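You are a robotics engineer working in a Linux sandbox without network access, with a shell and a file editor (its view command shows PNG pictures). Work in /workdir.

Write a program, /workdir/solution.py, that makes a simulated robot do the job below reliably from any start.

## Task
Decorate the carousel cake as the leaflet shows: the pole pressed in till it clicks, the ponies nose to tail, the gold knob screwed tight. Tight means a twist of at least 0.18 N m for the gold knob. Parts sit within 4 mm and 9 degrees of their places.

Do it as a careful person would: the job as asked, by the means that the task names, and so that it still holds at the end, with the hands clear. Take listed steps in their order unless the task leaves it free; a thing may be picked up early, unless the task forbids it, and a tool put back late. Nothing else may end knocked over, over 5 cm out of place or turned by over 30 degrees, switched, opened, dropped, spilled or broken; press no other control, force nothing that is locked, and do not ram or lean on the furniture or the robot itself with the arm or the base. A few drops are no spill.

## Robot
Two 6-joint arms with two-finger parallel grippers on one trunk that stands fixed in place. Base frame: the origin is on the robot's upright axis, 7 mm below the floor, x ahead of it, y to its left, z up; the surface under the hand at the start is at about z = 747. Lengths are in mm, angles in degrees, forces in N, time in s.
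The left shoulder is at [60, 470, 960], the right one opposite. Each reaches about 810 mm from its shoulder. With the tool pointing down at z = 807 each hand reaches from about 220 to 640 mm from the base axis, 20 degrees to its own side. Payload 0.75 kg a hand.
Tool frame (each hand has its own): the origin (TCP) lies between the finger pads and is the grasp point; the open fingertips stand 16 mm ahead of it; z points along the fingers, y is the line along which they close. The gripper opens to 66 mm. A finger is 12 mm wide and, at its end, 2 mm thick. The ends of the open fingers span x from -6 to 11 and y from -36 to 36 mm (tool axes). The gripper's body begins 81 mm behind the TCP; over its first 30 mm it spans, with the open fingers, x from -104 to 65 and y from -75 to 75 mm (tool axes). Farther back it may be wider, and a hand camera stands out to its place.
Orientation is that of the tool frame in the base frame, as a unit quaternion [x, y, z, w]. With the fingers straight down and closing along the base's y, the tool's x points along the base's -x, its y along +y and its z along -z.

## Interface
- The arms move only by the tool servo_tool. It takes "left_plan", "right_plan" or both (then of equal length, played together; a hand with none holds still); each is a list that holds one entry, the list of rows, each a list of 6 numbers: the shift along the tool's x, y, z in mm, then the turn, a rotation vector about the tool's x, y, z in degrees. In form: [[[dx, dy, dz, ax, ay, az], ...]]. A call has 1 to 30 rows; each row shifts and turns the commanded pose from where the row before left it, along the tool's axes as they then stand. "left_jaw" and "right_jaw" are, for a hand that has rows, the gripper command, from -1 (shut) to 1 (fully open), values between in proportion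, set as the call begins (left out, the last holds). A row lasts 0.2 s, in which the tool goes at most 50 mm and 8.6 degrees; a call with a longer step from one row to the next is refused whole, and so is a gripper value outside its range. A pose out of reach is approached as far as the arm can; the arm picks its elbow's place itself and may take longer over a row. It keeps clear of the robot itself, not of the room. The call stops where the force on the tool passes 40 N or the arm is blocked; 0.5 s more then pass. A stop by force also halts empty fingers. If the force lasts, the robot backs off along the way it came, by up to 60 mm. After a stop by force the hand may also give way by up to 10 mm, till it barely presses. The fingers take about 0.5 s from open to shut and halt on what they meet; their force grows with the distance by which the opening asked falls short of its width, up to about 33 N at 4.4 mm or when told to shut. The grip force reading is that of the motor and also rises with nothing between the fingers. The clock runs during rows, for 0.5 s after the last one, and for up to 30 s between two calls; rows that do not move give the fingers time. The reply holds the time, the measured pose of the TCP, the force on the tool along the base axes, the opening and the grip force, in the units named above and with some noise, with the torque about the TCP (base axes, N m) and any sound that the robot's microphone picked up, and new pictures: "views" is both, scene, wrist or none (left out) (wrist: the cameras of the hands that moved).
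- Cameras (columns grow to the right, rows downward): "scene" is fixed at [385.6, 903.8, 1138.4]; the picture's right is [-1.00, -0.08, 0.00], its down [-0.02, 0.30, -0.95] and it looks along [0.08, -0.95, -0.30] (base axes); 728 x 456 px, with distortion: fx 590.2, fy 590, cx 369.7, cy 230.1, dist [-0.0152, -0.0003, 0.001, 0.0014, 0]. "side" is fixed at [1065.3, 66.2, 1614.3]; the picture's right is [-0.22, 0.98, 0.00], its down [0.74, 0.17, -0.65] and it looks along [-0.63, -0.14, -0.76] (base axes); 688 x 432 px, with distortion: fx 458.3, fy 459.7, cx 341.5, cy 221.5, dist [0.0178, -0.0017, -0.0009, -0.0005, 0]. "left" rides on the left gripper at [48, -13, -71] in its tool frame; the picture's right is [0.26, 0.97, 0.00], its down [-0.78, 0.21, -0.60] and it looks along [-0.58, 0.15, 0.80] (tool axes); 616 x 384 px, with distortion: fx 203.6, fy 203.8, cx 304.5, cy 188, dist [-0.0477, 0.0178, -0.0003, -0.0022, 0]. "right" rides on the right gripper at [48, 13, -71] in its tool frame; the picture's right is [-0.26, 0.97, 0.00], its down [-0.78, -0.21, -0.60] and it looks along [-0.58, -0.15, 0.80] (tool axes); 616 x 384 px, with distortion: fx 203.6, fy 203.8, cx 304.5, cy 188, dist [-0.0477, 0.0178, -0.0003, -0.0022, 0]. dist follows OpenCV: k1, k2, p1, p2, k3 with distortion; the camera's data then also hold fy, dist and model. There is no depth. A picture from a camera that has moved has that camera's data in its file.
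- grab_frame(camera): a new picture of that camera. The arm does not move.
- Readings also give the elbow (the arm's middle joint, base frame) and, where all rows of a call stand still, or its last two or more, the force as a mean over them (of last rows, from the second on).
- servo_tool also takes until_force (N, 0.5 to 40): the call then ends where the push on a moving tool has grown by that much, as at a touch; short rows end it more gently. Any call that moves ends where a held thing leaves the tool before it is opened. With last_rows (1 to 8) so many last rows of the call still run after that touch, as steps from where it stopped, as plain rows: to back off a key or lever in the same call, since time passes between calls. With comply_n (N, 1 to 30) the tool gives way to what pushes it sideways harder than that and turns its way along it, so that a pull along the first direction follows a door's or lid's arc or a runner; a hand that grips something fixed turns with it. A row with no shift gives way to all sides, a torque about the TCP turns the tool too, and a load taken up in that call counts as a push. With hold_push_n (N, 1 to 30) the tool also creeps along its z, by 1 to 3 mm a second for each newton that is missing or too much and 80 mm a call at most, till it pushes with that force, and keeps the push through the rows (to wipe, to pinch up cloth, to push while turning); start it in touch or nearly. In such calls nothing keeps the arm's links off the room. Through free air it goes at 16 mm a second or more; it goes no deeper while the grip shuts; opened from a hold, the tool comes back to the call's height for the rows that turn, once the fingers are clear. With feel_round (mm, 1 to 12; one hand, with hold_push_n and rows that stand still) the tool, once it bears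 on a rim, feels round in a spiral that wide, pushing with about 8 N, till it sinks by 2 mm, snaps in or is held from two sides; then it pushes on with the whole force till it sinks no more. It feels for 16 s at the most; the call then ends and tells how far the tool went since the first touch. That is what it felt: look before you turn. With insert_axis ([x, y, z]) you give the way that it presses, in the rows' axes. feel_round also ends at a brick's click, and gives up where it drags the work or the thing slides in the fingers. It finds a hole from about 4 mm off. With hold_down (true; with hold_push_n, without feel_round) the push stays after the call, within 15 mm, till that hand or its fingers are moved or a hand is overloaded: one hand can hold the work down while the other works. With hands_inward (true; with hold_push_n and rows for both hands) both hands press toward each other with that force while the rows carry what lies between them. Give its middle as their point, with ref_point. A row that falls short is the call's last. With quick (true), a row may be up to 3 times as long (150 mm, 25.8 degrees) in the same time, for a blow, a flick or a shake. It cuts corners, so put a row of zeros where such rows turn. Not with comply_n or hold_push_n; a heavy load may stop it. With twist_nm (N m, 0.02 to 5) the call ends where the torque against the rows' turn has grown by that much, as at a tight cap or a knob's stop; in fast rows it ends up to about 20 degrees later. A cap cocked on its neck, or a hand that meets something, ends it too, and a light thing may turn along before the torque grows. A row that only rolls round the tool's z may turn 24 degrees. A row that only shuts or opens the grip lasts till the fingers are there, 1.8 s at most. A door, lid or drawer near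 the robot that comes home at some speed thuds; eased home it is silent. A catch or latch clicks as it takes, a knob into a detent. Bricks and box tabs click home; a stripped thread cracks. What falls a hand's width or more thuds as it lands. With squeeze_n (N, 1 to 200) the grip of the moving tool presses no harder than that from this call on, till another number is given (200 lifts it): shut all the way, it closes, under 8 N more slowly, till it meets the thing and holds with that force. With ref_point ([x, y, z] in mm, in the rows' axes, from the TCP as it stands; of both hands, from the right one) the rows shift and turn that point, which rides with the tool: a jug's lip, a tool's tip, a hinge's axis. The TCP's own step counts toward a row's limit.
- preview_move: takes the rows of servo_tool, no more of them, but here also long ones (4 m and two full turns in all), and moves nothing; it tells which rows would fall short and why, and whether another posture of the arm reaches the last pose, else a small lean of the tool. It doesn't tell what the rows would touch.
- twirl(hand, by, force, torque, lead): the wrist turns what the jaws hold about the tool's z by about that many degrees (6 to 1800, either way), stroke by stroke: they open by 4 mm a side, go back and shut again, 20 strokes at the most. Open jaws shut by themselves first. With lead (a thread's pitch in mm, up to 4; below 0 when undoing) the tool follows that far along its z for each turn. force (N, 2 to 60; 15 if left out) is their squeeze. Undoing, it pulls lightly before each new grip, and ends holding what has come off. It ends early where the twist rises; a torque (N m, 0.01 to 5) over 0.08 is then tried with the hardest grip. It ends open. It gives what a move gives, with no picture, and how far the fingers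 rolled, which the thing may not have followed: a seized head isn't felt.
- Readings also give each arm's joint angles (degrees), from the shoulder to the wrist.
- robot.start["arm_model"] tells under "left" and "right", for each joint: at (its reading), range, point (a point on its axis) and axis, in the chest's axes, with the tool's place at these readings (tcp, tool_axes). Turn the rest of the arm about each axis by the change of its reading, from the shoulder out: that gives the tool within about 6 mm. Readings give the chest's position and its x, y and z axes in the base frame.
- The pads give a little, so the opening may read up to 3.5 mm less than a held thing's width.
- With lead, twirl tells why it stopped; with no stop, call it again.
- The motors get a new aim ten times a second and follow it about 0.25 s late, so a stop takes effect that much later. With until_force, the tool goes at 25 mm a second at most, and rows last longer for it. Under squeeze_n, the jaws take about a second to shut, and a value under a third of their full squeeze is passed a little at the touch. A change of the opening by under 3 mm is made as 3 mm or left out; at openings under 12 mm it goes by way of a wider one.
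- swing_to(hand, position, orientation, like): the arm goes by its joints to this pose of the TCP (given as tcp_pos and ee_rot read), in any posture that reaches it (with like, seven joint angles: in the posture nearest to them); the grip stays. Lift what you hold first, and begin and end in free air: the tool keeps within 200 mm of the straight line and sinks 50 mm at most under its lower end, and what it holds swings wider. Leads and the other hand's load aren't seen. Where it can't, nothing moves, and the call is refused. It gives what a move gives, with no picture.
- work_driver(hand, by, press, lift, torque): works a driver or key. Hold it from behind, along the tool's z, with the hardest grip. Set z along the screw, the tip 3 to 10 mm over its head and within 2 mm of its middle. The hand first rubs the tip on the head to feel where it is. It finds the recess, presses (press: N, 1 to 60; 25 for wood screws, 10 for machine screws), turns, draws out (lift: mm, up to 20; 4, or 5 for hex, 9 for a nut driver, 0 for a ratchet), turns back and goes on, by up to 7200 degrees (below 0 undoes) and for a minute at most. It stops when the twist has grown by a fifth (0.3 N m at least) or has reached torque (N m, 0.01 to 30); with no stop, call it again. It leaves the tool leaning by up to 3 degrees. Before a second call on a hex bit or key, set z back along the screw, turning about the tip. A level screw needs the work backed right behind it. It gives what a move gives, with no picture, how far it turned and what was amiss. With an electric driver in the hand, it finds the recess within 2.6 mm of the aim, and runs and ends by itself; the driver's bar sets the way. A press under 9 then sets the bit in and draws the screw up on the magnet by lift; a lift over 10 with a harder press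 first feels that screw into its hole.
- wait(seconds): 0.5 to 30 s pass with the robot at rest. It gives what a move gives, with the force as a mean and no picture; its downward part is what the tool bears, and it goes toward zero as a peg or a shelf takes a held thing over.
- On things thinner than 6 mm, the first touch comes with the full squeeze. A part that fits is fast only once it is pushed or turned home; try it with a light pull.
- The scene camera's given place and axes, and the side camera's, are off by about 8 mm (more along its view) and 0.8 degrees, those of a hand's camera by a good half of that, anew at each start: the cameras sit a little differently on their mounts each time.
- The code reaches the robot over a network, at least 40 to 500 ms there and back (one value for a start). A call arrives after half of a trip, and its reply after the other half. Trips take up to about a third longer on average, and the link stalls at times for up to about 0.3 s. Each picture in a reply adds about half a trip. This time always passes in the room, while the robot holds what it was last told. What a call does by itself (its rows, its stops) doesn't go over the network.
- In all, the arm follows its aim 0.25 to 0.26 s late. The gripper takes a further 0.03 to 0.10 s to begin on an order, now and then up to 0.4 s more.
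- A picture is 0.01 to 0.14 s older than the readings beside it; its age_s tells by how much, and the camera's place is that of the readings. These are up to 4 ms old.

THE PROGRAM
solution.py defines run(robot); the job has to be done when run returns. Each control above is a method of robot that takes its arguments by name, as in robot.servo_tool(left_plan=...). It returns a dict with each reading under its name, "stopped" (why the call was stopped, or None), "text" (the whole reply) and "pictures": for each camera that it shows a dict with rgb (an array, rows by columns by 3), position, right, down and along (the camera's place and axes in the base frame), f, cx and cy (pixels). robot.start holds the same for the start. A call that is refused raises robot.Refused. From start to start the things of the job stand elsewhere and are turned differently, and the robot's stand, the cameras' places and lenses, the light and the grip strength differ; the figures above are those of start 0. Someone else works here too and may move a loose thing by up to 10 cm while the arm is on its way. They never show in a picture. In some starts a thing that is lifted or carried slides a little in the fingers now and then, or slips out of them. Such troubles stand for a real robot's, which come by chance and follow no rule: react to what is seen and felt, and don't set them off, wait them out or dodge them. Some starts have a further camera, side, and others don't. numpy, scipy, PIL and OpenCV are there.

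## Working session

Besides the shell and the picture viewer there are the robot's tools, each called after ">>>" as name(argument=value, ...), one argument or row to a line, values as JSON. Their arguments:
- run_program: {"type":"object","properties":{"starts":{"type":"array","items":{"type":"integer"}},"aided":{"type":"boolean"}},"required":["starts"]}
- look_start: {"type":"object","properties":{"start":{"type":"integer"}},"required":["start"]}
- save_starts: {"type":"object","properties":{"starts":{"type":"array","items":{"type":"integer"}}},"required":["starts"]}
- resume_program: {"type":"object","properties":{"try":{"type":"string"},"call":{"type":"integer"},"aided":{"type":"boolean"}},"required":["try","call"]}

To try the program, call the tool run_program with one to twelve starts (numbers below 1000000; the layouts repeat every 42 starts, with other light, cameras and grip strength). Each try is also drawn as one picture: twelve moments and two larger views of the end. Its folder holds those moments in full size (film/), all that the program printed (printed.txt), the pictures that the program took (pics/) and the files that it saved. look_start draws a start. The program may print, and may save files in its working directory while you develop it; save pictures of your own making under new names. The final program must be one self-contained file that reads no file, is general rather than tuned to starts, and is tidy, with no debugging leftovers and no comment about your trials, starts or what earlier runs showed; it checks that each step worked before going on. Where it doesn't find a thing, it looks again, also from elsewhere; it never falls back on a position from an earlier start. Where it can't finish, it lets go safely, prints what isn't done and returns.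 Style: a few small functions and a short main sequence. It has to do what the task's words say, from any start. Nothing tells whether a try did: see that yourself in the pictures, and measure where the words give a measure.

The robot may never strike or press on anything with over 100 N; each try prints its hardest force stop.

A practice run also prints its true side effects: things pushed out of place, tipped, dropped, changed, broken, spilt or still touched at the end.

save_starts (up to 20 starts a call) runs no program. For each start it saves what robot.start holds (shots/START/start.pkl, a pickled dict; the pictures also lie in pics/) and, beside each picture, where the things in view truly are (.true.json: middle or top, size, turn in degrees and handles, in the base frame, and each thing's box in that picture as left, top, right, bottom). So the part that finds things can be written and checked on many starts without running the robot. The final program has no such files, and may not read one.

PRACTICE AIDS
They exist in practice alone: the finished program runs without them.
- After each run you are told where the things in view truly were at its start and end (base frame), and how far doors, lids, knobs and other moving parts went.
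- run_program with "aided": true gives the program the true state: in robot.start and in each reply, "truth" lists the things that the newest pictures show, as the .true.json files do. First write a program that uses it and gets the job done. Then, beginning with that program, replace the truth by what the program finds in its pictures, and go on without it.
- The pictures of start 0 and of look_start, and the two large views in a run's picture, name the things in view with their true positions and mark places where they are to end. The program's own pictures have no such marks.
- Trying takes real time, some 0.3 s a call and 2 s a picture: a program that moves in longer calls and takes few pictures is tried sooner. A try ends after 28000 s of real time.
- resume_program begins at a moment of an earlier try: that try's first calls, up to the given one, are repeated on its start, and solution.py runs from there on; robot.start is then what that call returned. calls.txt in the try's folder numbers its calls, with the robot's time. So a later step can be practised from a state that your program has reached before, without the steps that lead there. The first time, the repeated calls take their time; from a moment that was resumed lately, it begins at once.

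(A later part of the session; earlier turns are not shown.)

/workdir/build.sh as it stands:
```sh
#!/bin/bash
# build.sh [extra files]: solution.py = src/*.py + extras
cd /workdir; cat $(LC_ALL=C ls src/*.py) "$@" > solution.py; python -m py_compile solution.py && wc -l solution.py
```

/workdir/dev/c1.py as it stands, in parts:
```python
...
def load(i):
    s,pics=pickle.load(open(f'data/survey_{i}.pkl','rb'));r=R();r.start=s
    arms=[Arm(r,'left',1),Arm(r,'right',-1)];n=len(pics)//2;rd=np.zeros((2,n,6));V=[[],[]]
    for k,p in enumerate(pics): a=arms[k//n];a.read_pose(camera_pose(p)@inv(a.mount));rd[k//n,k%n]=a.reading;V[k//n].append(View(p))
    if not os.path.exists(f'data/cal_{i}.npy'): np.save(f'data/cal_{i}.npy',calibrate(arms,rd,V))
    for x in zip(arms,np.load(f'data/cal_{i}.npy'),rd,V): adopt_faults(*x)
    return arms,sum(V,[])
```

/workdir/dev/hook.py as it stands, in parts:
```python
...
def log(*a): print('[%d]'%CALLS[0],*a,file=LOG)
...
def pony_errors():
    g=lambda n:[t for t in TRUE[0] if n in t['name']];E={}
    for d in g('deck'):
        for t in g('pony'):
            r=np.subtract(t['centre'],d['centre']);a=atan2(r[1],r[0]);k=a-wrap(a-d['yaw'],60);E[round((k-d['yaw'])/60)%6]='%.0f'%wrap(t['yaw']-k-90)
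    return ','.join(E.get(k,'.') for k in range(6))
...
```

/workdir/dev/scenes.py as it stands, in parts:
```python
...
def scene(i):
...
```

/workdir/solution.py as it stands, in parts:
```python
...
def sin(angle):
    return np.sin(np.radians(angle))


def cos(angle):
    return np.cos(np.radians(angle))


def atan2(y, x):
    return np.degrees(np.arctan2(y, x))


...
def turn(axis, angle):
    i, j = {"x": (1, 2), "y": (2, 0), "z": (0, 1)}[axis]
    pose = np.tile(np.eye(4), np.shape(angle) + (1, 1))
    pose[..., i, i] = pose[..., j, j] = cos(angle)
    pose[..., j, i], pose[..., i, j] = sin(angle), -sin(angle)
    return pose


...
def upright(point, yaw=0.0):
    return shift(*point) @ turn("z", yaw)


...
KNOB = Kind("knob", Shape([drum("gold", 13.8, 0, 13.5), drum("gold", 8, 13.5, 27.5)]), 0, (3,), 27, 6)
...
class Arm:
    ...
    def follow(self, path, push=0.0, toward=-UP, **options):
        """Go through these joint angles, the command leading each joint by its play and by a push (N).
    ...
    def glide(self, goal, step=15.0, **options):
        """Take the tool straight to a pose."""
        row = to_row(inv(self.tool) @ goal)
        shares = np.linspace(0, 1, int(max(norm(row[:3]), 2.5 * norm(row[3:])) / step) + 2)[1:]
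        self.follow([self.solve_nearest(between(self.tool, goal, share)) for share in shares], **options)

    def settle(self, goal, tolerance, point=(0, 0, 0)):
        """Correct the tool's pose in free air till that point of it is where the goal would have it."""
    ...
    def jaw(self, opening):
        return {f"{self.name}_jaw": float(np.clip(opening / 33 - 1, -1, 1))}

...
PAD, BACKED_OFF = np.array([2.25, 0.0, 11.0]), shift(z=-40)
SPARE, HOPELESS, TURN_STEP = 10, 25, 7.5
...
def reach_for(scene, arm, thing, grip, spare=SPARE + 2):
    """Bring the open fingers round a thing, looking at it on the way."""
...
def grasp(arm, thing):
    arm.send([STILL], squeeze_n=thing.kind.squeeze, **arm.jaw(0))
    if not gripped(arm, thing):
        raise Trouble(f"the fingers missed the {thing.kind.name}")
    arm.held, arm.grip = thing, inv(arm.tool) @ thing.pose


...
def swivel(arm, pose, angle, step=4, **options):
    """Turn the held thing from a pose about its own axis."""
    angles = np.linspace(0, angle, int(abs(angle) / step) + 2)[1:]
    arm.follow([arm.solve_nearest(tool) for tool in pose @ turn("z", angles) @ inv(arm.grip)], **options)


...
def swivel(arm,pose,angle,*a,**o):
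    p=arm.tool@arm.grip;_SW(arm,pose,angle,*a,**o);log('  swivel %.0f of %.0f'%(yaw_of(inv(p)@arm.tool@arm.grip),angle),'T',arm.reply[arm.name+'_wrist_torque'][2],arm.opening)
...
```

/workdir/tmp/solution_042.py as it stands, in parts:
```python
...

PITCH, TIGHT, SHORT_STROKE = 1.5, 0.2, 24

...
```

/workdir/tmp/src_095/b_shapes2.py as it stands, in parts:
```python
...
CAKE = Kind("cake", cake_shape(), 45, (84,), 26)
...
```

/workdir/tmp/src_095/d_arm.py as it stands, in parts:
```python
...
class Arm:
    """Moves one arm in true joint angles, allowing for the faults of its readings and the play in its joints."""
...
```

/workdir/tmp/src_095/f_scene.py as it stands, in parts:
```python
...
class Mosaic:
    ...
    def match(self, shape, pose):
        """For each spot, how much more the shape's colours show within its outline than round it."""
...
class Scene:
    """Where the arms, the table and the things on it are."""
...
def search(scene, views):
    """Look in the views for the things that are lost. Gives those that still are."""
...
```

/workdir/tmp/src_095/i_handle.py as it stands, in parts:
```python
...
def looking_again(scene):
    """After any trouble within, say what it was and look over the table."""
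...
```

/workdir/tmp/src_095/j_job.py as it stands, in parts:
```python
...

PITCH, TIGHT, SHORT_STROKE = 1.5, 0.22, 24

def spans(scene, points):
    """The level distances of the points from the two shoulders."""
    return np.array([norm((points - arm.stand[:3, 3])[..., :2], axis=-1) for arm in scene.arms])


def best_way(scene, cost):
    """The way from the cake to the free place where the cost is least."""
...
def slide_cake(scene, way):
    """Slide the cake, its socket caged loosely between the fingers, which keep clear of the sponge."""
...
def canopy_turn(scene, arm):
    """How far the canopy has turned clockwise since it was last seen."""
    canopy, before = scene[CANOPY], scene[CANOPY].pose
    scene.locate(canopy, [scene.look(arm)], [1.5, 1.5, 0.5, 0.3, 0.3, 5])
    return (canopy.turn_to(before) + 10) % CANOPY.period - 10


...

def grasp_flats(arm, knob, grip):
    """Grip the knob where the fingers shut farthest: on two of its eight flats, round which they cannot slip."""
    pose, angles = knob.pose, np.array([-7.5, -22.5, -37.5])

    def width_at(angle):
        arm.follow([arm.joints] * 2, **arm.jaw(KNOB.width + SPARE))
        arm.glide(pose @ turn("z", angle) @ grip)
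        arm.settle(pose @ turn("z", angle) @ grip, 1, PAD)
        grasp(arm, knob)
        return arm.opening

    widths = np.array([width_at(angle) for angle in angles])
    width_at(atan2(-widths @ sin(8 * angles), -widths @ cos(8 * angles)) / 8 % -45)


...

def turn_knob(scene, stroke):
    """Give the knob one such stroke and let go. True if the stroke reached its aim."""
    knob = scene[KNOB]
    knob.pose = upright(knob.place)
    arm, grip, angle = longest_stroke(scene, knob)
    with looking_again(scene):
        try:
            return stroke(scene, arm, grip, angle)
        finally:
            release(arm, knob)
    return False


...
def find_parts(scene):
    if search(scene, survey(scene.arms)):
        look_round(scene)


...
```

```bash
cd /workdir; for r in runs/097_*; do sed "s/^/${r: -3} /" $r/res.txt; done | sort -k2,2 -k3,3 -s
```

```text
456 A 0 lean 42 t1.9 c11 o25.5 -1,-1,0,0,-1,1 -> 0,0,0,0,-2,2 held 0.28 
458 A 0 lean 35 t1.6 c11 o25.8 1,0,0,3,4,-3 -> 2,-1,-1,4,3,-4 held 0.28 snap
513 A 0 lean 7 t1.7 c11 o26.3 -2,-2,-1,-4,-2,2 -> -3,-4,-1,-6,-3,3 held 0.23 
436 A 1 lean 7 t1.7 c11 o25.6 -7,-2,2,-2,1,-1 -> -10,-2,1,-4,0,-2 held 0.23 snap
445 A 1 lean 28 t1.6 c10 o25.5 2,-0,0,-4,3,-1 -> 3,1,1,-5,3,0 held 0.23 
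507 A 1 lean 28 t1.7 c13 o26.0 -5,2,5,-9,-2,-1 -> -8,2,7,-13,-3,-2 held 0.18 snap
531 A 1 lean 14 t1.9 c10 o25.5 -2,2,-2,4,-3,-2 -> -3,2,-3,4,-5,-4 held 0.28 
453 A 2 lean 35 t1.8 c11 o25.5 -4,1,-1,-4,0,-1 -> -7,0,-3,-7,-1,-4 held 0.23 
504 A 2 lean 28 t1.7 c10 o25.7 1,3,-2,-5,0,2 -> 1,4,-2,-6,1,3 held 0.23 snap
534 A 2 lean 28 t1.5 c9 o25.6 7,-1,-2,-1,-1,-2 -> 10,-2,-2,-1,-1,-3 held 0.23 
516 A 3 lean 42 t1.9 c13 o26.5 5,4,0,0,-5,-15 -> 9,7,0,1,-6,-15 held 0.23 snap
522 A 3 lean 42 t1.8 c12 o26.2 -1,-2,2,-9,15,7 -> -2,-2,2,-14,15,10 held 0.28 
453 B 0 lean 35 t2.0 c7 o26.0 -2,0,0,-1,1,0 -> -2,0,0,-1,1,0 held 0.28 
504 B 0 lean 42 t2.5 c9 o26.1 1,0,0,-2,-1,0 -> 2,0,0,-2,0,0 held 0.23 snap
534 B 0 lean 35 t1.6 c5 o25.6 1,-2,-3,-2,-1,0 -> 2,-1,-2,-1,-1,1 held 0.23 
516 B 1 lean 35 t2.2 c7 o26.5 3,2,0,0,-2,-5 -> 2,1,-1,-1,-3,-6 held 0.23 snap
522 B 1 lean 42 t2.4 c9 o26.7 1,-1,1,-3,7,4 -> 0,-2,1,-4,7,3 held 0.28 
456 B 2 lean 42 t2.8 c15 o25.8 2,1,4,3,-9,6 -> 3,2,7,5,-13,9 held 0.23 
458 B 2 lean 35 t1.8 c12 o26.6 11,0,1,14,4,-15 -> 16,1,2,15,5,-15 held 0.23 snap
513 B 2 lean 7 t1.6 c7 o26.5 -14,-15,-3,-15,-16,12 -> -15,-15,-3,-15,-16,13 held 0.23 
436 B 3 lean 7 t1.6 c11 o25.6 -15,0,0,-14,1,-8 -> -15,1,0,-15,2,-12 held 0.23 snap
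445 B 3 lean 28 t1.9 c8 o26.5 5,-3,6,-14,14,3 -> 5,-3,6,-15,14,3 held 0.23 
507 B 3 lean 28 t1.8 c8 o26.5 -15,2,15,-15,-15,-13 -> -15,2,16,-15,-14,-14 held 0.28 snap
531 B 3 lean 14 t1.9 c10 o25.5 -12,8,-8,15,-15,-15 -> -14,11,-9,15,-15,-15 held 0.23 
516 C 0 lean 42 t1.5 c10 o25.7 1,1,-1,1,-2,-4 -> 2,2,-1,1,-2,-4 held 0.18 snap
522 C 0 lean 35 t1.4 c7 o25.7 1,-2,0,-1,2,1 -> 2,-1,1,-1,4,2 held 0.28 
456 C 1 lean 42 t1.3 c7 o25.8 1,1,2,2,-4,4 -> 1,1,3,2,-5,5 held 0.28 
458 C 1 lean 35 t1.2 c7 o26.4 4,0,0,8,3,-9 -> 6,1,1,11,4,-10 held 0.28 snap
513 C 1 lean 7 t1.4 c8 o25.2 -5,-8,-2,-13,-8,6 -> -7,-10,-2,-15,-10,6 held 0.23 
436 C 2 lean 7 t1.3 c8 o25.6 -15,-2,1,-7,0,-4 -> -15,-1,1,-9,0,-5 held 0.23 snap
445 C 2 lean 28 t1.3 c7 o25.5 4,1,3,-6,6,1 -> 4,0,3,-8,7,1 held 0.28 
507 C 2 lean 28 t1.3 c9 o26.0 -14,2,9,-15,-6,-5 -> -15,2,12,-15,-7,-7 held 0.23 snap
531 C 2 lean 14 t1.8 c8 o25.5 -6,4,-5,8,-9,-8 -> -7,6,-5,12,-12,-10 held 0.23 
453 C 3 lean 35 t1.3 c7 o25.8 -10,2,-6,-12,-3,-7 -> -12,2,-6,-15,-4,-7 held 0.28 
504 C 3 lean 35 t1.4 c7 o26.5 1,8,-5,-12,3,3 -> 0,8,-6,-14,3,3 held 0.18 snap
534 C 3 lean 35 t1.4 c7 o25.6 14,-2,-2,-2,-1,-5 -> 14,-2,-2,-2,-1,-6 held 0.18 
436 D 0 lean 0 t2.5 c13 o26.4 -3,-1,2,0,0,0 -> -4,-2,2,0,0,0 held 0.23 snap
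445 D 0 lean 28 t3.1 c18 o25.5 2,1,-1,-1,1,-1 -> 2,1,0,-2,1,-1 held 0.23 
507 D 0 lean 28 t3.2 c11 o25.8 -2,2,4,-3,0,1 -> -2,3,5,-3,0,1 held 0.28 snap
531 D 0 lean 28 t4.4 c20 o25.5 -1,0,-1,1,-1,0 -> 0,1,0,2,-1,0 held 0.23 
453 D 1 lean 35 t2.1 c3 o25.5 -4,0,-1,-4,0,-2 -> -5,0,-2,-4,0,-2 held 0 
504 D 1 lean 42 t3.7 c17 o25.7 2,1,0,-3,0,1 -> 1,1,-1,-4,0,1 held 0.18 snap
534 D 1 lean 28 t4.0 c25 o25.6 2,-2,-2,-2,-1,0 -> 5,-1,-2,-1,-1,0 held 0.23 
516 D 2 lean 35 t3.0 c16 o26.9 4,2,-1,0,-4,-11 -> 4,3,-1,0,-5,-12 held 0 snap
522 D 2 lean 42 t2.6 c7 o25.9 -1,-2,1,-8,11,5 -> 0,-2,2,-7,12,6 held 0.23 
456 D 3 lean 42 t2.3 c5 o25.5 5,4,11,8,-15,14 -> 6,5,12,9,-14,15 held 0.18 
458 D 3 lean 35 t3.3 c15 o26.4 15,2,4,15,6,-15 -> 15,2,3,14,6,-16 held 0.23 snap
513 D 3 lean 7 t3.3 c21 o25.2 -15,-15,-5,-15,-15,14 -> -14,-15,-5,-15,-15,15 held 0.28 
```

```bash
cd /workdir && python - <<'E'
import glob,re,numpy as np
for r in sorted(glob.glob('/workdir/runs/097_*')):
    L=open(r+'/log.txt').read().splitlines();V=[l[0] for l in open(r+'/res.txt')]
    P=[];last=None
    for l in L:
        m=re.search(r'locate knob .* at \[(.*?)\]',l)
        if m: last=np.array(m[1].split(),float)
        if re.search(r'swivel \S+ of -(38|36|45) T \S+ 2\d',l) and len(P)<9: P.append(last)
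    P=P[-4:]
    print(r[-3:],' '.join('%s %s'%(v,(b-a).round(1)) for v,a,b in zip(V,P,P[1:])), '| F',[re.search(r'F (\[.*?\])',l)[1] for l in L if 'glide' in l and 'F [' in l][-1])
E
grep -n "CAKE at" runs/097_start516/log.txt; grep -n "locate canopy" runs/097_start516/log.txt | sed 's/d \[.*dtilt//' | awk 'NR%3==0' | cut -c1-110
```

```text
436 D [-0.7  1.  -0.2] A [-0.4 -0.6  0.1] C [-0.6  0.3  0.1] | F [-9.7, 14.2, -6.4]
445 D [-0.1 -0.   0.4] A [-0.5 -1.5  0.1] C [-0.1  0.5 -0.6] | F [9.1, 10.5, 1.3]
453 B [-2.  -2.7  0. ] D [-0.6 -0.3  0. ] A [-0.5 -1.   0. ] | F [10.3, 9.5, 1.2]
456 A [-2.3 -0.4 -0. ] C [-1.8 -0.8  0.1] B [-4.2 -3.1 -0. ] | F [10.7, 9.3, 1.0]
458 A [-0.4  0.3 -0.5] C [-1.8  1.4  0.3] B [-2.   0.6 -0.4] | F [9.2, -11.7, 1.6]
504 B [-1.9  2.7 -0.2] D [-2.8  2.8  0.2] A [-0.4  0.6  0.2] | F [8.4, -9.5, 2.0]
507 D [-1.5  1.3  0.4] A [-0.  -0.5 -0.2] C [-0.1  0.3  0. ] | F [2.0, -1.8, -4.7]
513 A [0.6 0.2 0.3] C [ 0.4  0.  -0.3] B [1.1 0.6 0.5] | F [-12.0, -12.5, -5.8]
516 C [-3.3  6.8  0.1] B [-2.5  3.5  0. ] D [-1.1  2.9  0.1] | F [-0.3, -0.8, -5.5]
522 C [-0.6 -0.6 -0.2] B [-0.7 -1.1  0.4] D [-0.1  0.5 -0.5] | F [9.1, 10.5, 0.1]
531 D [-2.7 -2.7  0.2] A [-0.1  0.1 -0.3] C [-0.1 -0.2  0.2] | F [-0.6, -0.4, -5.1]
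534 B [-1.3 -0.5 -0.4] D [-1.9 -2.6  0.7] A [-1.3 -1.8 -0.2] | F [9.4, 7.3, 0.4]
37:[61] CAKE at [454.72  15.89 747.68]
305:[400]   locate canopy 1 seen 0.97   0.1 at [453.82  16.71 938.65] tilt 0.2 yaw -131.0
336:[436]   locate canopy 1 seen 0.94   0.1 at [453.74  16.97 938.67] tilt 0.2 yaw -131.0
351:[449]   locate canopy 1 seen 0.97   0.3 at [453.14  17.11 938.63] tilt 0.1 yaw -131.0
360:[455]   locate canopy 1 seen 0.97   0.1 at [453.59  17.65 938.83] tilt 0.2 yaw -130.8
375:[469]   locate canopy 1 seen 0.97   0.1 at [453.19  17.69 938.79] tilt 0.2 yaw -130.9
390:[483]   locate canopy 1 seen 0.95   0.1 at [451.98  18.73 938.75] tilt 0.2 yaw -130.8
405:[501]   locate canopy 1 seen 0.97   0.2 at [452.53  17.89 938.73] tilt 0.1 yaw -130.8
414:[507]   locate canopy 1 seen 0.97   0.0 at [452.9   17.9  938.87] tilt 0.3 yaw -130.8
429:[519]   locate canopy 1 seen 0.97   0.1 at [452.14  18.93 938.8 ] tilt 0.2 yaw -130.8
444:[532]   locate canopy 1 seen 0.96   0.1 at [451.82  19.18 938.78] tilt 0.2 yaw -130.9
459:[549]   locate canopy 1 seen 0.97   0.3 at [451.88  19.03 938.55] tilt 0.1 yaw -130.9
468:[555]   locate canopy 1 seen 0.96   0.1 at [450.84  20.64 938.77] tilt 0.3 yaw -130.8
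483:[572]   locate canopy 1 seen 0.96   0.1 at [450.26  22.62 938.81] tilt 0.2 yaw -130.8
498:[587]   locate canopy 1 seen 0.96   0.1 at [449.13  23.46 938.63] tilt 0.2 yaw -130.8
513:[600]   locate canopy 1 seen 0.96   0.3 at [448.3   24.64 938.65] tilt 0.1 yaw -130.7
522:[606]   locate canopy 1 seen 0.97   0.2 at [446.78  27.   938.58] tilt 0.3 yaw -131.0
550:[640]   locate canopy 1 seen 0.97   0.1 at [448.76  32.07 938.59] tilt 0.2 yaw -142.9
578:[671]   locate canopy 1 seen 0.97   0.0 at [443.54  34.29 938.73] tilt 0.1 yaw -140.9
624:[728]   locate canopy 1 seen 0.94   0.1 at [441.55  37.63 938.66] tilt 0.1 yaw -130.7
656:[771]   locate canopy 1 seen 0.97   0.1 at [441.25  37.99 938.62] tilt 0.0 yaw -148.9
678:[795]   locate canopy 1 seen 0.97   0.2 at [439.4   40.46 938.7 ] tilt 0.1 yaw 178.0
706:[827]   locate canopy 1 seen 0.96   0.0 at [439.86  40.88 938.39] tilt 0.2 yaw 162.3
```

```bash
cd /workdir && python - <<'E'
import glob,re,numpy as np,os,pickle
for r in sorted(glob.glob('runs/08[678]_*')+glob.glob('runs/095_*')):
    st=sorted(int(re.search(r'state_(\d+)',f)[1]) for f in glob.glob(r+'/state_*.pkl'))
    L=open(r+'/log.txt').read().splitlines();n=lambda l:int(re.match(r'\[(\d+)',l)[1])
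    def cake(c): return [p for k,p,_ in pickle.load(open(f'{r}/state_{max(x for x in st if x<=c)}.pkl','rb'))['things'] if k=='cake'][0][:3,3]
    f=lambda s:[n(l) for l in L if s in l]
    if not f('STROKE'): continue
    h=cake(st[0]);S=[l.split()[2:5:2] for l in L if 'STROKE' in l]
    span=max(np.hypot(h[0]-60,h[1]-s) for s in (470,-470))
    print(r[5:],'span %.0f'%span,*['%.0f'%np.linalg.norm(cake(c)-h) for c in (f('PLAN pole')[0],f('PLAN canopy')[0],9999)],S[-1],len(S))
E
```

```text
086_start420 span 625 31 30 31 ['left', '35'] 12
086_start422 span 783 33 37 37 ['right', '7'] 6
086_start423 span 657 33 33 33 ['left', '28'] 11
086_start424 span 742 34 36 37 ['right', '7'] 6
086_start425 span 726 36 36 36 ['right', '0'] 6
086_start426 span 655 34 37 38 ['right', '42'] 13
086_start428 span 696 35 35 34 ['right', '28'] 11
086_start429 span 715 30 32 33 ['right', '0'] 6
086_start430 span 718 34 41 40 ['right', '0'] 6
086_start432 span 655 32 33 34 ['left', '35'] 13
086_start433 span 734 33 34 36 ['right', '14'] 6
087_start424 span 742 33 37 38 ['right', '7'] 6
087_start429 span 715 29 27 27 ['right', '0'] 6
087_start434 span 691 36 37 39 ['left', '35'] 12
087_start436 span 621 32 30 30 ['left', '7'] 10
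087_start437 span 651 35 38 38 ['right', '42'] 13
087_start438 span 659 33 34 35 ['right', '42'] 13
087_start440 span 635 38 38 39 ['left', '42'] 14
087_start441 span 667 33 34 34 ['right', '0'] 6
087_start442 span 736 35 37 37 ['right', '0'] 6
087_start444 span 631 35 35 38 ['left', '35'] 12
087_start445 span 629 36 38 43 ['left', '35'] 12
087_start446 span 693 34 36 37 ['right', '7'] 11
088_start448 span 666 40 44 45 ['left', '42'] 15
088_start449 span 666 36 36 43 ['left', '35'] 15
088_start450 span 737 34 39 41 ['right', '28'] 12
088_start452 span 646 40 40 44 ['right', '21'] 13
088_start453 span 650 35 39 40 ['right', '35'] 11
088_start454 span 660 36 35 38 ['left', '42'] 12
088_start456 span 690 36 41 41 ['right', '42'] 15
088_start457 span 736 34 36 37 ['right', '14'] 10
088_start458 span 628 33 33 35 ['left', '42'] 13
088_start461 span 679 33 33 34 ['right', '42'] 12
088_start464 span 782 30 35 36 ['right', '14'] 6
095_start504 span 626 30 30 32 ['left', '35'] 12
095_start507 span 657 34 34 34 ['left', '35'] 11
095_start510 span 656 35 37 37 ['right', '42'] 13
095_start513 span 715 30 32 33 ['right', '0'] 6
095_start516 span 655 32 32 37 ['left', '42'] 12
095_start519 span 697 35 36 38 ['right', '42'] 12
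095_start522 span 659 34 34 34 ['right', '35'] 13
095_start525 span 667 32 36 36 ['right', '0'] 7
095_start528 span 658 37 37 40 ['left', '35'] 13
095_start531 span 722 35 38 39 ['right', '28'] 11
095_start534 span 737 35 38 41 ['right', '42'] 12
095_start537 span 651 33 35 37 ['right', '35'] 11
```

```bash
cd /workdir && python - <<'E'
import re
s=open('src/j_job.py').read()
a=s.index('def grasp_flats');b=s.index('def turn_knob')
s=s[:a]+'''def grasp_anew(arm, knob, tool):
    """Open the fingers, take the tool to that pose and shut them on the knob. Gives the opening."""
    arm.follow([arm.joints] * 2, **arm.jaw(KNOB.width + SPARE))
    arm.glide(tool)
    arm.settle(tool, 1, PAD)
    grasp(arm, knob)
    return arm.opening


def grasp_flats(arm, knob, grip):
    """Grip the knob where the fingers shut farthest: on two of its eight flats, round which they cannot slip."""
    angles = np.array([-7.5, -22.5, -37.5])
    widths = np.array([grasp_anew(arm, knob, tool) for tool in knob.pose @ turn("z", angles) @ grip])
    flats = atan2(-widths @ sin(8 * angles), -widths @ cos(8 * angles)) / 8 % -45
    grasp_anew(arm, knob, knob.pose @ turn("z", flats) @ grip)


def twist(scene, arm, grip, angle):
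    """Turn the seated knob briskly, bearing down so that the pole slips less. True if it then stands the set twist."""
    knob, grip = scene[KNOB], turn("z", (95 - angle) / 2) @ grip
    reach_for(scene, arm, knob, grip)
    knob.pose = upright(knob.place)
    grasp_flats(arm, knob, grip)
    swivel(arm, knob.pose, -38, 7.7, push=12)
    arm.follow([arm.joints], push=0.1)
    grasp_anew(arm, knob, arm.tool @ arm.grip @ turn("z", 3) @ inv(arm.grip))
    swivel(arm, knob.pose, -15, 7.7, push=1.5, twist_nm=TIGHT)
    return bool(arm.reply["stopped"])


'''+s[b:]
s=s.replace('PITCH, TIGHT, SHORT_STROKE = 1.5, 0.22, 24','PITCH, TIGHT, SHORT_STROKE = 1.5, 0.2, 24')
open('src/j_job.py','w').write(s)
E
./build.sh; grep -n -i -E "pickle|truth|open\(" solution.py; awk 'length>121' solution.py; ls runs/095_start{504,513,516}/state_*.pkl | sort -t_ -k2,2 -k3,3n | awk -F/ '{a[$2]=a[$2]" "$3} END{for(k in a) print k, substr(a[k],length(a[k])-90)}'; ls dev
```

```text
1837 solution.py
095_start513 693.pkl state_724.pkl state_747.pkl state_858.pkl state_883.pkl state_931.pkl state_973.pkl
095_start504 pkl state_830.pkl state_859.pkl state_1046.pkl state_1073.pkl state_1099.pkl state_1140.pkl
095_start516 pkl state_966.pkl state_989.pkl state_1206.pkl state_1236.pkl state_1264.pkl state_1305.pkl
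__pycache__
c1.py
c2.py
c3.py
c4.py
c5.py
cal.py
cal2.py
dims.py
dims2.py
dims3.py
drift.py
drop.py
drop2.py
e1.py
e10.py
e11.py
e12.py
e2.py
e3.py
e4.py
e5.py
e6.py
e7.py
e8.py
e9.py
ed.py
entries.py
f1.py
fit1.py
flag1.py
flute.py
gain.py
hook.py
jsim.py
jtune.py
judge.py
kin.py
leaf.py
lib.py
lift0.py
lift1.py
observer.py
p1.py
p2.py
p3.py
p4.py
plot.py
r460.py
rect.py
replay.py
rest.py
scenes.py
sfm.py
show.py
slid.py
slide_test.py
stiff.py
strokes.py
sub.py
t1.py
t2.py
t3.py
top.py
tw.py
tw2.py
tw3.py
tw4.py
tw5.py
weak.py
```

```bash
cd /workdir && cat > dev/tw6.py <<'E'


def _RUN(robot):
    scene = Scene([Arm(robot, "left", 1), Arm(robot, "right", -1)])
    R=open('res.txt','w',buffering=1)
    try:
        find_parts(scene);home=scene[CAKE].place
        way=best_way(scene,lambda p:spans(scene,p).max(0)+100*np.maximum(norm(p-home,axis=1)-35,0))
        if norm(way)>15:
            with looking_again(scene): slide_cake(scene,way)
        for step in (set_pole,set_deck,set_barrel,set_ponies,set_canopy,screw_knob): step(scene)
        knob=scene[KNOB]
        def E():
            robot.grab_frame(camera='scene');return pony_errors()
        def probe(total,thr):
            def stroke(scene,arm,grip,angle):
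                grip=turn("z",(90-angle)/2-45*(total>0))@grip
                reach_for(scene,arm,knob,grip);knob.pose=upright(knob.place);grasp_flats(arm,knob,grip);canopy_turn(scene,arm)
                swivel(arm,knob.pose,total,7.7,push=1.5,twist_nm=thr);stop=bool(arm.reply['stopped']);canopy_turn(scene,arm);return stop
            return turn_knob(scene,stroke)
        print(E(),'twist',turn_knob(scene,twist),E(),'undo .21',probe(23,.21),end=' ',file=R)
        probe(38,5);probe(15,5);any(turn_knob(scene, wind) for _ in range(5))
        print('seated only',probe(-15,TIGHT),file=R)
    except Trouble as t: print('test ended:',t)
E
./build.sh dev/hook.py dev/tw6.py
```

```text
1962 solution.py
```

>>> run_program(
  starts=[436,507,531,513,516,448],
  aided=true,
)

```text
start 436: the program ran to its end; ended at 1181 s after 759 calls; force stops 0; side effects: none; picture: runs/098_start436/film.png
truly, at the start (base frame, mm): carousel ring cake middle [414.0, 40.0, 791.0], turned -88.0 degrees; carousel deck middle [498.0, 305.0, 754.0], turned -98.0 degrees; carousel barrel middle [370.0, -416.0, 782.0], turned -12.0 degrees; white sugar pony middle [497.0, -160.0, 791.0], turned -85.0 degrees; pink sugar pony middle [448.0, -242.0, 791.0], turned -85.0 degrees; white sugar pony middle [510.0, -316.0, 791.0], turned -85.0 degrees; pink sugar pony middle [503.0, -238.0, 791.0], turned -85.0 degrees; white sugar pony middle [454.0, -320.0, 791.0], turned -85.0 degrees; pink sugar pony middle [441.0, -165.0, 791.0], turned -85.0 degrees; striped canopy middle [294.0, 295.0, 764.0], turned -68.0 degrees; blue flag middle [516.0, 467.0, 778.0], turned -64.0 degrees; pink meringue middle [310.0, -187.0, 760.0], turned -13.0 degrees; yellow meringue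 middle [288.0, -238.0, 760.0], turned 35.0 degrees; pink meringue middle [492.0, -412.0, 760.0], turned 0.0 degrees; yellow meringue middle [634.0, -270.0, 760.0], turned 90.0 degrees; pink meringue middle [369.0, -210.0, 760.0], turned 30.0 degrees
truly, at the end (base frame, mm): carousel ring cake middle [334.0, 60.0, 791.0], turned -88.0 degrees; carousel deck middle [335.0, 60.0, 857.0], turned -136.0 degrees; carousel barrel middle [334.0, 60.0, 900.0], turned 107.0 degrees; white sugar pony middle [353.0, 6.0, 892.0], turned 10.0 degrees; pink sugar pony middle [322.0, 107.0, 892.0], turned -162.0 degrees; white sugar pony middle [281.0, 71.0, 892.0], turned -103.0 degrees; pink sugar pony middle [297.0, 17.0, 892.0], turned -50.0 degrees; white sugar pony middle [377.0, 101.0, 892.0], turned 136.0 degrees; pink sugar pony middle [390.0, 49.0, 892.0], turned 69.0 degrees; striped canopy middle [334.0, 60.0, 954.0], turned 12.0 degrees; blue flag middle [516.0, 467.0, 778.0], turned -64.0 degrees; pink meringue middle [310.0, -187.0, 760.0], turned -13.0 degrees; yellow meringue middle [288.0, -238.0, 760.0], turned 35.0 degrees; pink meringue middle [492.0, -412.0, 760.0], turned 0.0 degrees; yellow meringue middle [634.0, -270.0, 760.0], turned 90.0 degrees; pink meringue middle [369.0, -210.0, 760.0], turned 30.0 degrees
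Looking again: the cake is not where it should be.

start 507: the program ran to its end; ended at 1156 s after 721 calls; force stops 0; side effects: none; picture: runs/098_start507/film.png
truly, at the start (base frame, mm): carousel ring cake middle [458.0, 52.0, 785.0], turned -87.0 degrees; carousel deck middle [520.0, 306.0, 749.0], turned -73.0 degrees; carousel barrel middle [697.0, -395.0, 776.0], turned -84.0 degrees; white sugar pony middle [582.0, -147.0, 785.0], turned -94.0 degrees; pink sugar pony middle [521.0, -221.0, 785.0], turned -94.0 degrees; white sugar pony middle [571.0, -302.0, 785.0], turned -94.0 degrees; pink sugar pony middle [576.0, -224.0, 785.0], turned -94.0 degrees; white sugar pony middle [516.0, -299.0, 785.0], turned -94.0 degrees; pink sugar pony middle [526.0, -143.0, 785.0], turned -94.0 degrees; striped canopy middle [325.0, 296.0, 758.0], turned -86.0 degrees; blue flag middle [402.0, 449.0, 772.0], turned -68.0 degrees; pink meringue middle [443.0, -385.0, 755.0], turned 180.0 degrees; yellow meringue middle [441.0, -169.0, 755.0], turned -134.0 degrees; pink meringue middle [283.0, -387.0, 755.0], turned 44.0 degrees; yellow meringue middle [258.0, -30.0, 755.0], turned 52.0 degrees; pink meringue middle [414.0, -284.0, 755.0], turned 89.0 degrees
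truly, at the end (base frame, mm): carousel ring cake middle [431.0, 33.0, 785.0], turned -88.0 degrees; carousel deck middle [432.0, 34.0, 851.0], turned -19.0 degrees; carousel barrel middle [431.0, 33.0, 894.0], turned -27.0 degrees; white sugar pony middle [447.0, -21.0, 886.0], turned 9.0 degrees; pink sugar pony middle [422.0, 82.0, 886.0], turned -160.0 degrees; white sugar pony middle [381.0, 46.0, 886.0], turned -107.0 degrees; pink sugar pony middle [392.0, -7.0, 886.0], turned -49.0 degrees; white sugar pony middle [467.0, 71.0, 886.0], turned 127.0 degrees; pink sugar pony middle [481.0, 21.0, 886.0], turned 68.0 degrees; striped canopy middle [431.0, 33.0, 948.0], turned -33.0 degrees; blue flag middle [401.0, 449.0, 772.0], turned -68.0 degrees; pink meringue middle [443.0, -385.0, 755.0], turned 180.0 degrees; yellow meringue middle [441.0, -169.0, 755.0], turned -134.0 degrees; pink meringue middle [283.0, -387.0, 755.0], turned 44.0 degrees; yellow meringue middle [258.0, -30.0, 755.0], turned 52.0 degrees; pink meringue middle [414.0, -284.0, 755.0], turned 89.0 degrees

start 531: the program ran to its end; ended at 1243 s after 669 calls; force stops 0; side effects: none; picture: runs/098_start531/film.png
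truly, at the start (base frame, mm): carousel ring cake middle [500.0, -104.0, 782.0], turned -89.0 degrees; carousel deck middle [570.0, 145.0, 745.0], turned -84.0 degrees; carousel barrel middle [352.0, -608.0, 773.0], turned 33.0 degrees; white sugar pony middle [549.0, -307.0, 782.0], turned -91.0 degrees; pink sugar pony middle [492.0, -384.0, 782.0], turned -91.0 degrees; white sugar pony middle [548.0, -463.0, 782.0], turned -91.0 degrees; pink sugar pony middle [548.0, -385.0, 782.0], turned -91.0 degrees; white sugar pony middle [492.0, -462.0, 782.0], turned -91.0 degrees; pink sugar pony middle [493.0, -306.0, 782.0], turned -91.0 degrees; striped canopy middle [346.0, 188.0, 755.0], turned -65.0 degrees; blue flag middle [632.0, 290.0, 768.0], turned -88.0 degrees; pink meringue middle [265.0, -429.0, 751.0], turned -102.0 degrees; yellow meringue middle [437.0, -362.0, 751.0], turned -134.0 degrees; pink meringue middle [660.0, -508.0, 751.0], turned 76.0 degrees; yellow meringue middle [428.0, -505.0, 751.0], turned -24.0 degrees; pink meringue middle [404.0, -554.0, 751.0], turned -136.0 degrees
truly, at the end (base frame, mm): carousel ring cake middle [465.0, -91.0, 782.0], turned -89.0 degrees; carousel deck middle [465.0, -91.0, 847.0], turned -80.0 degrees; carousel barrel middle [465.0, -91.0, 891.0], turned -40.0 degrees; white sugar pony middle [479.0, -146.0, 883.0], turned 9.0 degrees; pink sugar pony middle [451.0, -41.0, 883.0], turned -169.0 degrees; white sugar pony middle [415.0, -78.0, 883.0], turned -109.0 degrees; pink sugar pony middle [425.0, -131.0, 883.0], turned -54.0 degrees; white sugar pony middle [505.0, -51.0, 883.0], turned 132.0 degrees; pink sugar pony middle [519.0, -106.0, 883.0], turned 71.0 degrees; striped canopy middle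 [465.0, -91.0, 945.0], turned 9.0 degrees; blue flag middle [632.0, 290.0, 768.0], turned -88.0 degrees; pink meringue middle [265.0, -429.0, 751.0], turned -102.0 degrees; yellow meringue middle [437.0, -362.0, 751.0], turned -134.0 degrees; pink meringue middle [660.0, -508.0, 751.0], turned 76.0 degrees; yellow meringue middle [428.0, -505.0, 751.0], turned -24.0 degrees; pink meringue middle [404.0, -554.0, 751.0], turned -136.0 degrees

start 513: the program ran to its end; ended at 1068 s after 679 calls; force stops 0; side effects: none; picture: runs/098_start513/film.png
truly, at the start (base frame, mm): carousel ring cake middle [464.0, -115.0, 794.0], turned -97.0 degrees; carousel deck middle [623.0, 124.0, 758.0], turned -103.0 degrees; carousel barrel middle [403.0, -316.0, 785.0], turned -7.0 degrees; white sugar pony middle [558.0, -347.0, 794.0], turned -93.0 degrees; pink sugar pony middle [498.0, -422.0, 794.0], turned -93.0 degrees; white sugar pony middle [550.0, -503.0, 794.0], turned -93.0 degrees; pink sugar pony middle [554.0, -425.0, 794.0], turned -93.0 degrees; white sugar pony middle [494.0, -500.0, 794.0], turned -93.0 degrees; pink sugar pony middle [502.0, -344.0, 794.0], turned -93.0 degrees; striped canopy middle [444.0, 149.0, 767.0], turned -100.0 degrees; blue flag middle [531.0, 282.0, 781.0], turned -117.0 degrees; pink meringue middle [393.0, -359.0, 764.0], turned 179.0 degrees; yellow meringue middle [306.0, -311.0, 764.0], turned -4.0 degrees; pink meringue middle [255.0, -323.0, 764.0], turned 31.0 degrees; yellow meringue middle [261.0, -76.0, 764.0], turned -93.0 degrees; pink meringue middle [425.0, -475.0, 764.0], turned -77.0 degrees
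truly, at the end (base frame, mm): carousel ring cake middle [443.0, -73.0, 794.0], turned -98.0 degrees; carousel deck middle [443.0, -73.0, 860.0], turned -148.0 degrees; carousel barrel middle [443.0, -73.0, 903.0], turned 4.0 degrees; white sugar pony middle [450.0, -130.0, 895.0], turned -1.0 degrees; pink sugar pony middle [445.0, -17.0, 895.0], turned 180.0 degrees; white sugar pony middle [392.0, -51.0, 895.0], turned -116.0 degrees; pink sugar pony middle [398.0, -107.0, 895.0], turned -64.0 degrees; white sugar pony middle [493.0, -42.0, 895.0], turned 119.0 degrees; pink sugar pony middle [495.0, -96.0, 895.0], turned 54.0 degrees; striped canopy middle [443.0, -73.0, 957.0], turned 136.0 degrees; blue flag middle [531.0, 282.0, 781.0], turned -117.0 degrees; pink meringue middle [393.0, -359.0, 764.0], turned 179.0 degrees; yellow meringue middle [306.0, -311.0, 764.0], turned -4.0 degrees; pink meringue middle [255.0, -323.0, 764.0], turned 31.0 degrees; yellow meringue middle [261.0, -76.0, 764.0], turned -93.0 degrees; pink meringue middle [425.0, -475.0, 764.0], turned -77.0 degrees

start 516: the program ran to its end; ended at 1261 s after 714 calls; force stops 0; side effects: none; picture: runs/098_start516/film.png
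truly, at the start (base frame, mm): carousel ring cake middle [487.0, 26.0, 795.0], turned -92.0 degrees; carousel deck middle [544.0, 300.0, 758.0], turned -90.0 degrees; carousel barrel middle [378.0, -286.0, 786.0], turned 63.0 degrees; white sugar pony middle [560.0, -172.0, 795.0], turned -91.0 degrees; pink sugar pony middle [502.0, -248.0, 795.0], turned -91.0 degrees; white sugar pony middle [556.0, -327.0, 795.0], turned -91.0 degrees; pink sugar pony middle [558.0, -250.0, 795.0], turned -91.0 degrees; white sugar pony middle [500.0, -326.0, 795.0], turned -91.0 degrees; pink sugar pony middle [504.0, -170.0, 795.0], turned -91.0 degrees; striped canopy middle [345.0, 307.0, 768.0], turned -88.0 degrees; blue flag middle [558.0, 444.0, 781.0], turned -83.0 degrees; pink meringue middle [337.0, -348.0, 764.0], turned -42.0 degrees; yellow meringue middle [492.0, -468.0, 764.0], turned 80.0 degrees; pink meringue middle [352.0, -148.0, 764.0], turned -83.0 degrees; yellow meringue middle [405.0, -147.0, 764.0], turned 92.0 degrees; pink meringue middle [275.0, -434.0, 764.0], turned -81.0 degrees
truly, at the end (base frame, mm): carousel ring cake middle [406.0, 82.0, 795.0], turned -92.0 degrees; carousel deck middle [407.0, 82.0, 860.0], turned -153.0 degrees; carousel barrel middle [406.0, 83.0, 904.0], turned 174.0 degrees; white sugar pony middle [409.0, 26.0, 895.0], turned -8.0 degrees; pink sugar pony middle [409.0, 141.0, 895.0], turned 179.0 degrees; white sugar pony middle [365.0, 108.0, 895.0], turned -116.0 degrees; pink sugar pony middle [360.0, 53.0, 895.0], turned -61.0 degrees; white sugar pony middle [454.0, 112.0, 895.0], turned 120.0 degrees; pink sugar pony middle [452.0, 59.0, 895.0], turned 64.0 degrees; striped canopy middle [406.0, 83.0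, 958.0], turned 91.0 degrees; blue flag middle [558.0, 444.0, 781.0], turned -83.0 degrees; pink meringue middle [337.0, -348.0, 764.0], turned -42.0 degrees; yellow meringue middle [492.0, -468.0, 764.0], turned 80.0 degrees; pink meringue middle [352.0, -148.0, 764.0], turned -83.0 degrees; yellow meringue middle [405.0, -147.0, 764.0], turned 92.0 degrees; pink meringue middle [275.0, -434.0, 764.0], turned -81.0 degrees
Looking again: the cake is not where it should be.

start 448: the program ran to its end; ended at 1463 s after 841 calls; force stops 0; side effects: none; picture: runs/098_start448/film.png
truly, at the start (base frame, mm): carousel ring cake middle [525.0, -13.0, 778.0], turned -92.0 degrees; carousel deck middle [603.0, 235.0, 742.0], turned -80.0 degrees; carousel barrel middle [485.0, -489.0, 769.0], turned -6.0 degrees; white sugar pony middle [616.0, -223.0, 778.0], turned -86.0 degrees; pink sugar pony middle [566.0, -305.0, 778.0], turned -86.0 degrees; white sugar pony middle [627.0, -378.0, 778.0], turned -86.0 degrees; pink sugar pony middle [622.0, -301.0, 778.0], turned -86.0 degrees; white sugar pony middle [571.0, -382.0, 778.0], turned -86.0 degrees; pink sugar pony middle [560.0, -227.0, 778.0], turned -86.0 degrees; striped canopy middle [414.0, 248.0, 752.0], turned -86.0 degrees; blue flag middle [583.0, 369.0, 765.0], turned -86.0 degrees; pink meringue middle [697.0, -152.0, 748.0], turned 28.0 degrees; yellow meringue middle [542.0, -468.0, 748.0], turned -161.0 degrees; pink meringue middle [368.0, -230.0, 748.0], turned 71.0 degrees; yellow meringue middle [342.0, -166.0, 748.0], turned 12.0 degrees; pink meringue middle [433.0, -237.0, 748.0], turned -118.0 degrees
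truly, at the end (base frame, mm): carousel ring cake middle [489.0, -14.0, 778.0], turned -92.0 degrees; carousel deck middle [489.0, -13.0, 844.0], turned -150.0 degrees; carousel barrel middle [489.0, -14.0, 888.0], turned -90.0 degrees; white sugar pony middle [490.0, -72.0, 879.0], turned -3.0 degrees; pink sugar pony middle [488.0, 46.0, 879.0], turned 168.0 degrees; white sugar pony middle [442.0, 18.0, 879.0], turned -124.0 degrees; pink sugar pony middle [443.0, -46.0, 879.0], turned -58.0 degrees; white sugar pony middle [535.0, 19.0, 879.0], turned 124.0 degrees; pink sugar pony middle [536.0, -35.0, 879.0], turned 63.0 degrees; striped canopy middle [489.0, -14.0, 941.0], turned -42.0 degrees; blue flag middle [584.0, 369.0, 765.0], turned -86.0 degrees; pink meringue middle [697.0, -152.0, 748.0], turned 28.0 degrees; yellow meringue middle [542.0, -468.0, 748.0], turned -161.0 degrees; pink meringue middle [368.0, -230.0, 748.0], turned 71.0 degrees; yellow meringue middle [342.0, -166.0, 748.0], turned 12.0 degrees; pink meringue middle [433.0, -237.0, 748.0], turned -118.0 degrees
Looking again: the left arm stopped in row 5 (left hand): the held thing left the tool; the commanded pose is now the measured one.
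```

```bash
cd /workdir && for r in runs/098_*; do echo "${r: -3} $(cat $r/res.txt) | $(grep -E 'swivel \S+ of -(38|15) T \S+ 2' $r/log.txt | awk '{printf "%s/%s T%s o%s; ",$3,$5,$7,$8}')"; done
```

```text
436 -1,-2,-2,2,1,3 twist True -2,-2,-3,2,3,3 undo .21 True seated only False | -37/-38 T0.3 o26.0; -3/-15 T-0.23 o25.6; -14/-15 T0.15 o25.2; 
448 2,-1,1,3,-5,-2 twist True 2,-2,2,3,-7,-3 undo .21 False seated only True | -38/-38 T0.38 o26.7; -2/-15 T-0.21 o26.1; -10/-15 T-0.26 o25.5; 
507 -1,-3,6,0,0,-1 twist True -1,-3,7,1,0,-1 undo .21 False seated only True | -38/-38 T0.56 o25.8; -3/-15 T-0.5 o25.5; -13/-15 T-0.19 o25.3; 
513 -3,0,-2,0,0,1 twist True -2,0,-2,0,0,2 undo .21 False seated only False | -15/-15 T0.19 o25.7; -37/-38 T0.37 o26.8; -4/-15 T-0.22 o25.7; -15/-15 T0.3 o25.2; 
516 2,-1,3,3,2,1 twist True 2,-3,4,3,2,4 undo .21 True seated only False | -37/-38 T0.32 o25.0; -3/-15 T-0.23 o25.0; -14/-15 T0.29 o25.0; 
531 -1,1,1,-1,0,-2 twist True 0,2,3,1,1,-2 undo .21 False seated only False | -37/-38 T0.28 o26.3; -3/-15 T-0.17 o26.0; -15/-15 T0.2 o25.5; 
```

```bash
cd /workdir && python - <<'E'
from dev.ed import sub
sub('src/j_*','PITCH, TIGHT, SHORT_STROKE = 1.5, 0.2, 24','PITCH, TIGHT, SHORT_STROKE = 1.5, 0.25, 24')
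sub('src/j_*','"""Turn the seated knob briskly, bearing down so that the pole slips less. True if it then stands the set twist."""','"""Turn the seated knob faster than the pole can slip round. True if a new turn then stops on its torque."""')
E
./build.sh; grep -n -i -E "pickle|truth|open\(|trial|earlier|debug|start [0-9]" solution.py; awk 'length>121' solution.py; python -m pyflakes solution.py 2>&1 | head; grep -n "#" solution.py | cut -c1-170; sed -n 1,30p solution.py; python - <<'E'
import ast,re
s=open('solution.py').read()
print([n.name for n in ast.walk(ast.parse(s)) if isinstance(n,ast.FunctionDef) and len(re.findall(r'\b'+n.name+r'\b',s))<2])
E
cp solution.py final_099.py; cp -r src tmp/src_099
```

```text
1837 solution.py
python3.13: No module named pyflakes
18:# ---------------------------------------------------------------- poses and kinematics
135:# ---------------------------------------------------------------- shapes
137:# Mean and spread of each colour: log brightness, log red/green, log green/blue.
279:    shape.sharp = (radii > 105) | (radii < 20) & (shape.points[:, 2] > 65)   # the sponge has no exact outline
325:    period: float = 0       # the least turn after which it looks the same; 0 if it is round
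326:    grips: tuple = ()       # the heights down to which the fingertips may reach to grip it, the best first
327:    width: float = 0        # its width there
328:    depth: float = 0        # how far it goes into or onto its place
330:    spins: tuple = ()       # turns to try when it is looked for, since it spins easily
378:# ---------------------------------------------------------------- seeing
562:# ---------------------------------------------------------------- one arm
566:# How far off the camera's mount (6), the shoulder's mount (6), the joints' zeros (6) and their sag (4) may be.
609:        self.held, self.grip = None, None   # the thing in the hand, and its pose in the tool's frame
610:        self.snags = []                     # the tool's poses at which this step has failed, each with a cost
611:        self.made_up = np.zeros(6)          # the sum of the joints' misses that have been made up for
705:                self.command = self.command + self.made_up - made_up   # so that the next move stops pushing
718:# ---------------------------------------------------------------- calibration
720:# Place of the tool, azimuth and lean, mirrored for the right hand.
811:# ---------------------------------------------------------------- finding the things
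823:    base: "Thing" = None    # what it stands in or on
824:    height: float = 0.0     # at which its foot rests there
1085:        misfit += (np.where(seen < expected, 1, 0.08) * (seen - expected) ** 2).sum()   # other things are red too
1103:# ---------------------------------------------------------------- planning
1162:    if kind is FLAG:   # its pennant has to lie straight between the fingers, and not cover its stick
1191:    if kind is BARREL:   # it hides the pole's tip, so more of the pole has to be in the picture
1284:# ---------------------------------------------------------------- handling
1365:        if base.kind is POLE:   # one view tells its lean poorly, and the errors must not add up
1408:        pose = shift(*nearer * unit(arm.tool[:2, 0])) @ base.pose @ seat   # one camera judges distance poorly
1420:    for nearer in [0] if base.kind is DECK and not back else [0, 0, 2, -2]:   # a miss may set the deck spinning
1516:            thing.lost = True   # it has dropped, perhaps into its place
1541:# ---------------------------------------------------------------- the job
"""Decorates the carousel cake as its leaflet shows.

The arms calibrate themselves from their hand cameras, find each part by fitting its shape to the pictures,
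set it in place and look whether it sits. Lengths are in mm, angles in degrees, poses are 4x4 matrices.
"""
from contextlib import contextmanager, suppress
from dataclasses import dataclass
from functools import cached_property, lru_cache
from itertools import combinations

import cv2
import numpy as np
from numpy.linalg import inv, norm
from scipy import ndimage
from scipy.spatial import KDTree
from scipy.spatial.transform import Rotation

# ---------------------------------------------------------------- poses and kinematics

UP = np.array([0.0, 0.0, 1.0])
UPPER_ARM, ELBOW_OFFSET, FOREARM, HAND = 300.0, 59.5, 300.0, 199.8
JOINT_LOW = np.array([-120, -60, 26, -150, 12, -166])
JOINT_HIGH = np.array([120, 66, 168, 150, 120, 166])


def sin(angle):
    return np.sin(np.radians(angle))


def cos(angle):
['run', '__getitem__']
```

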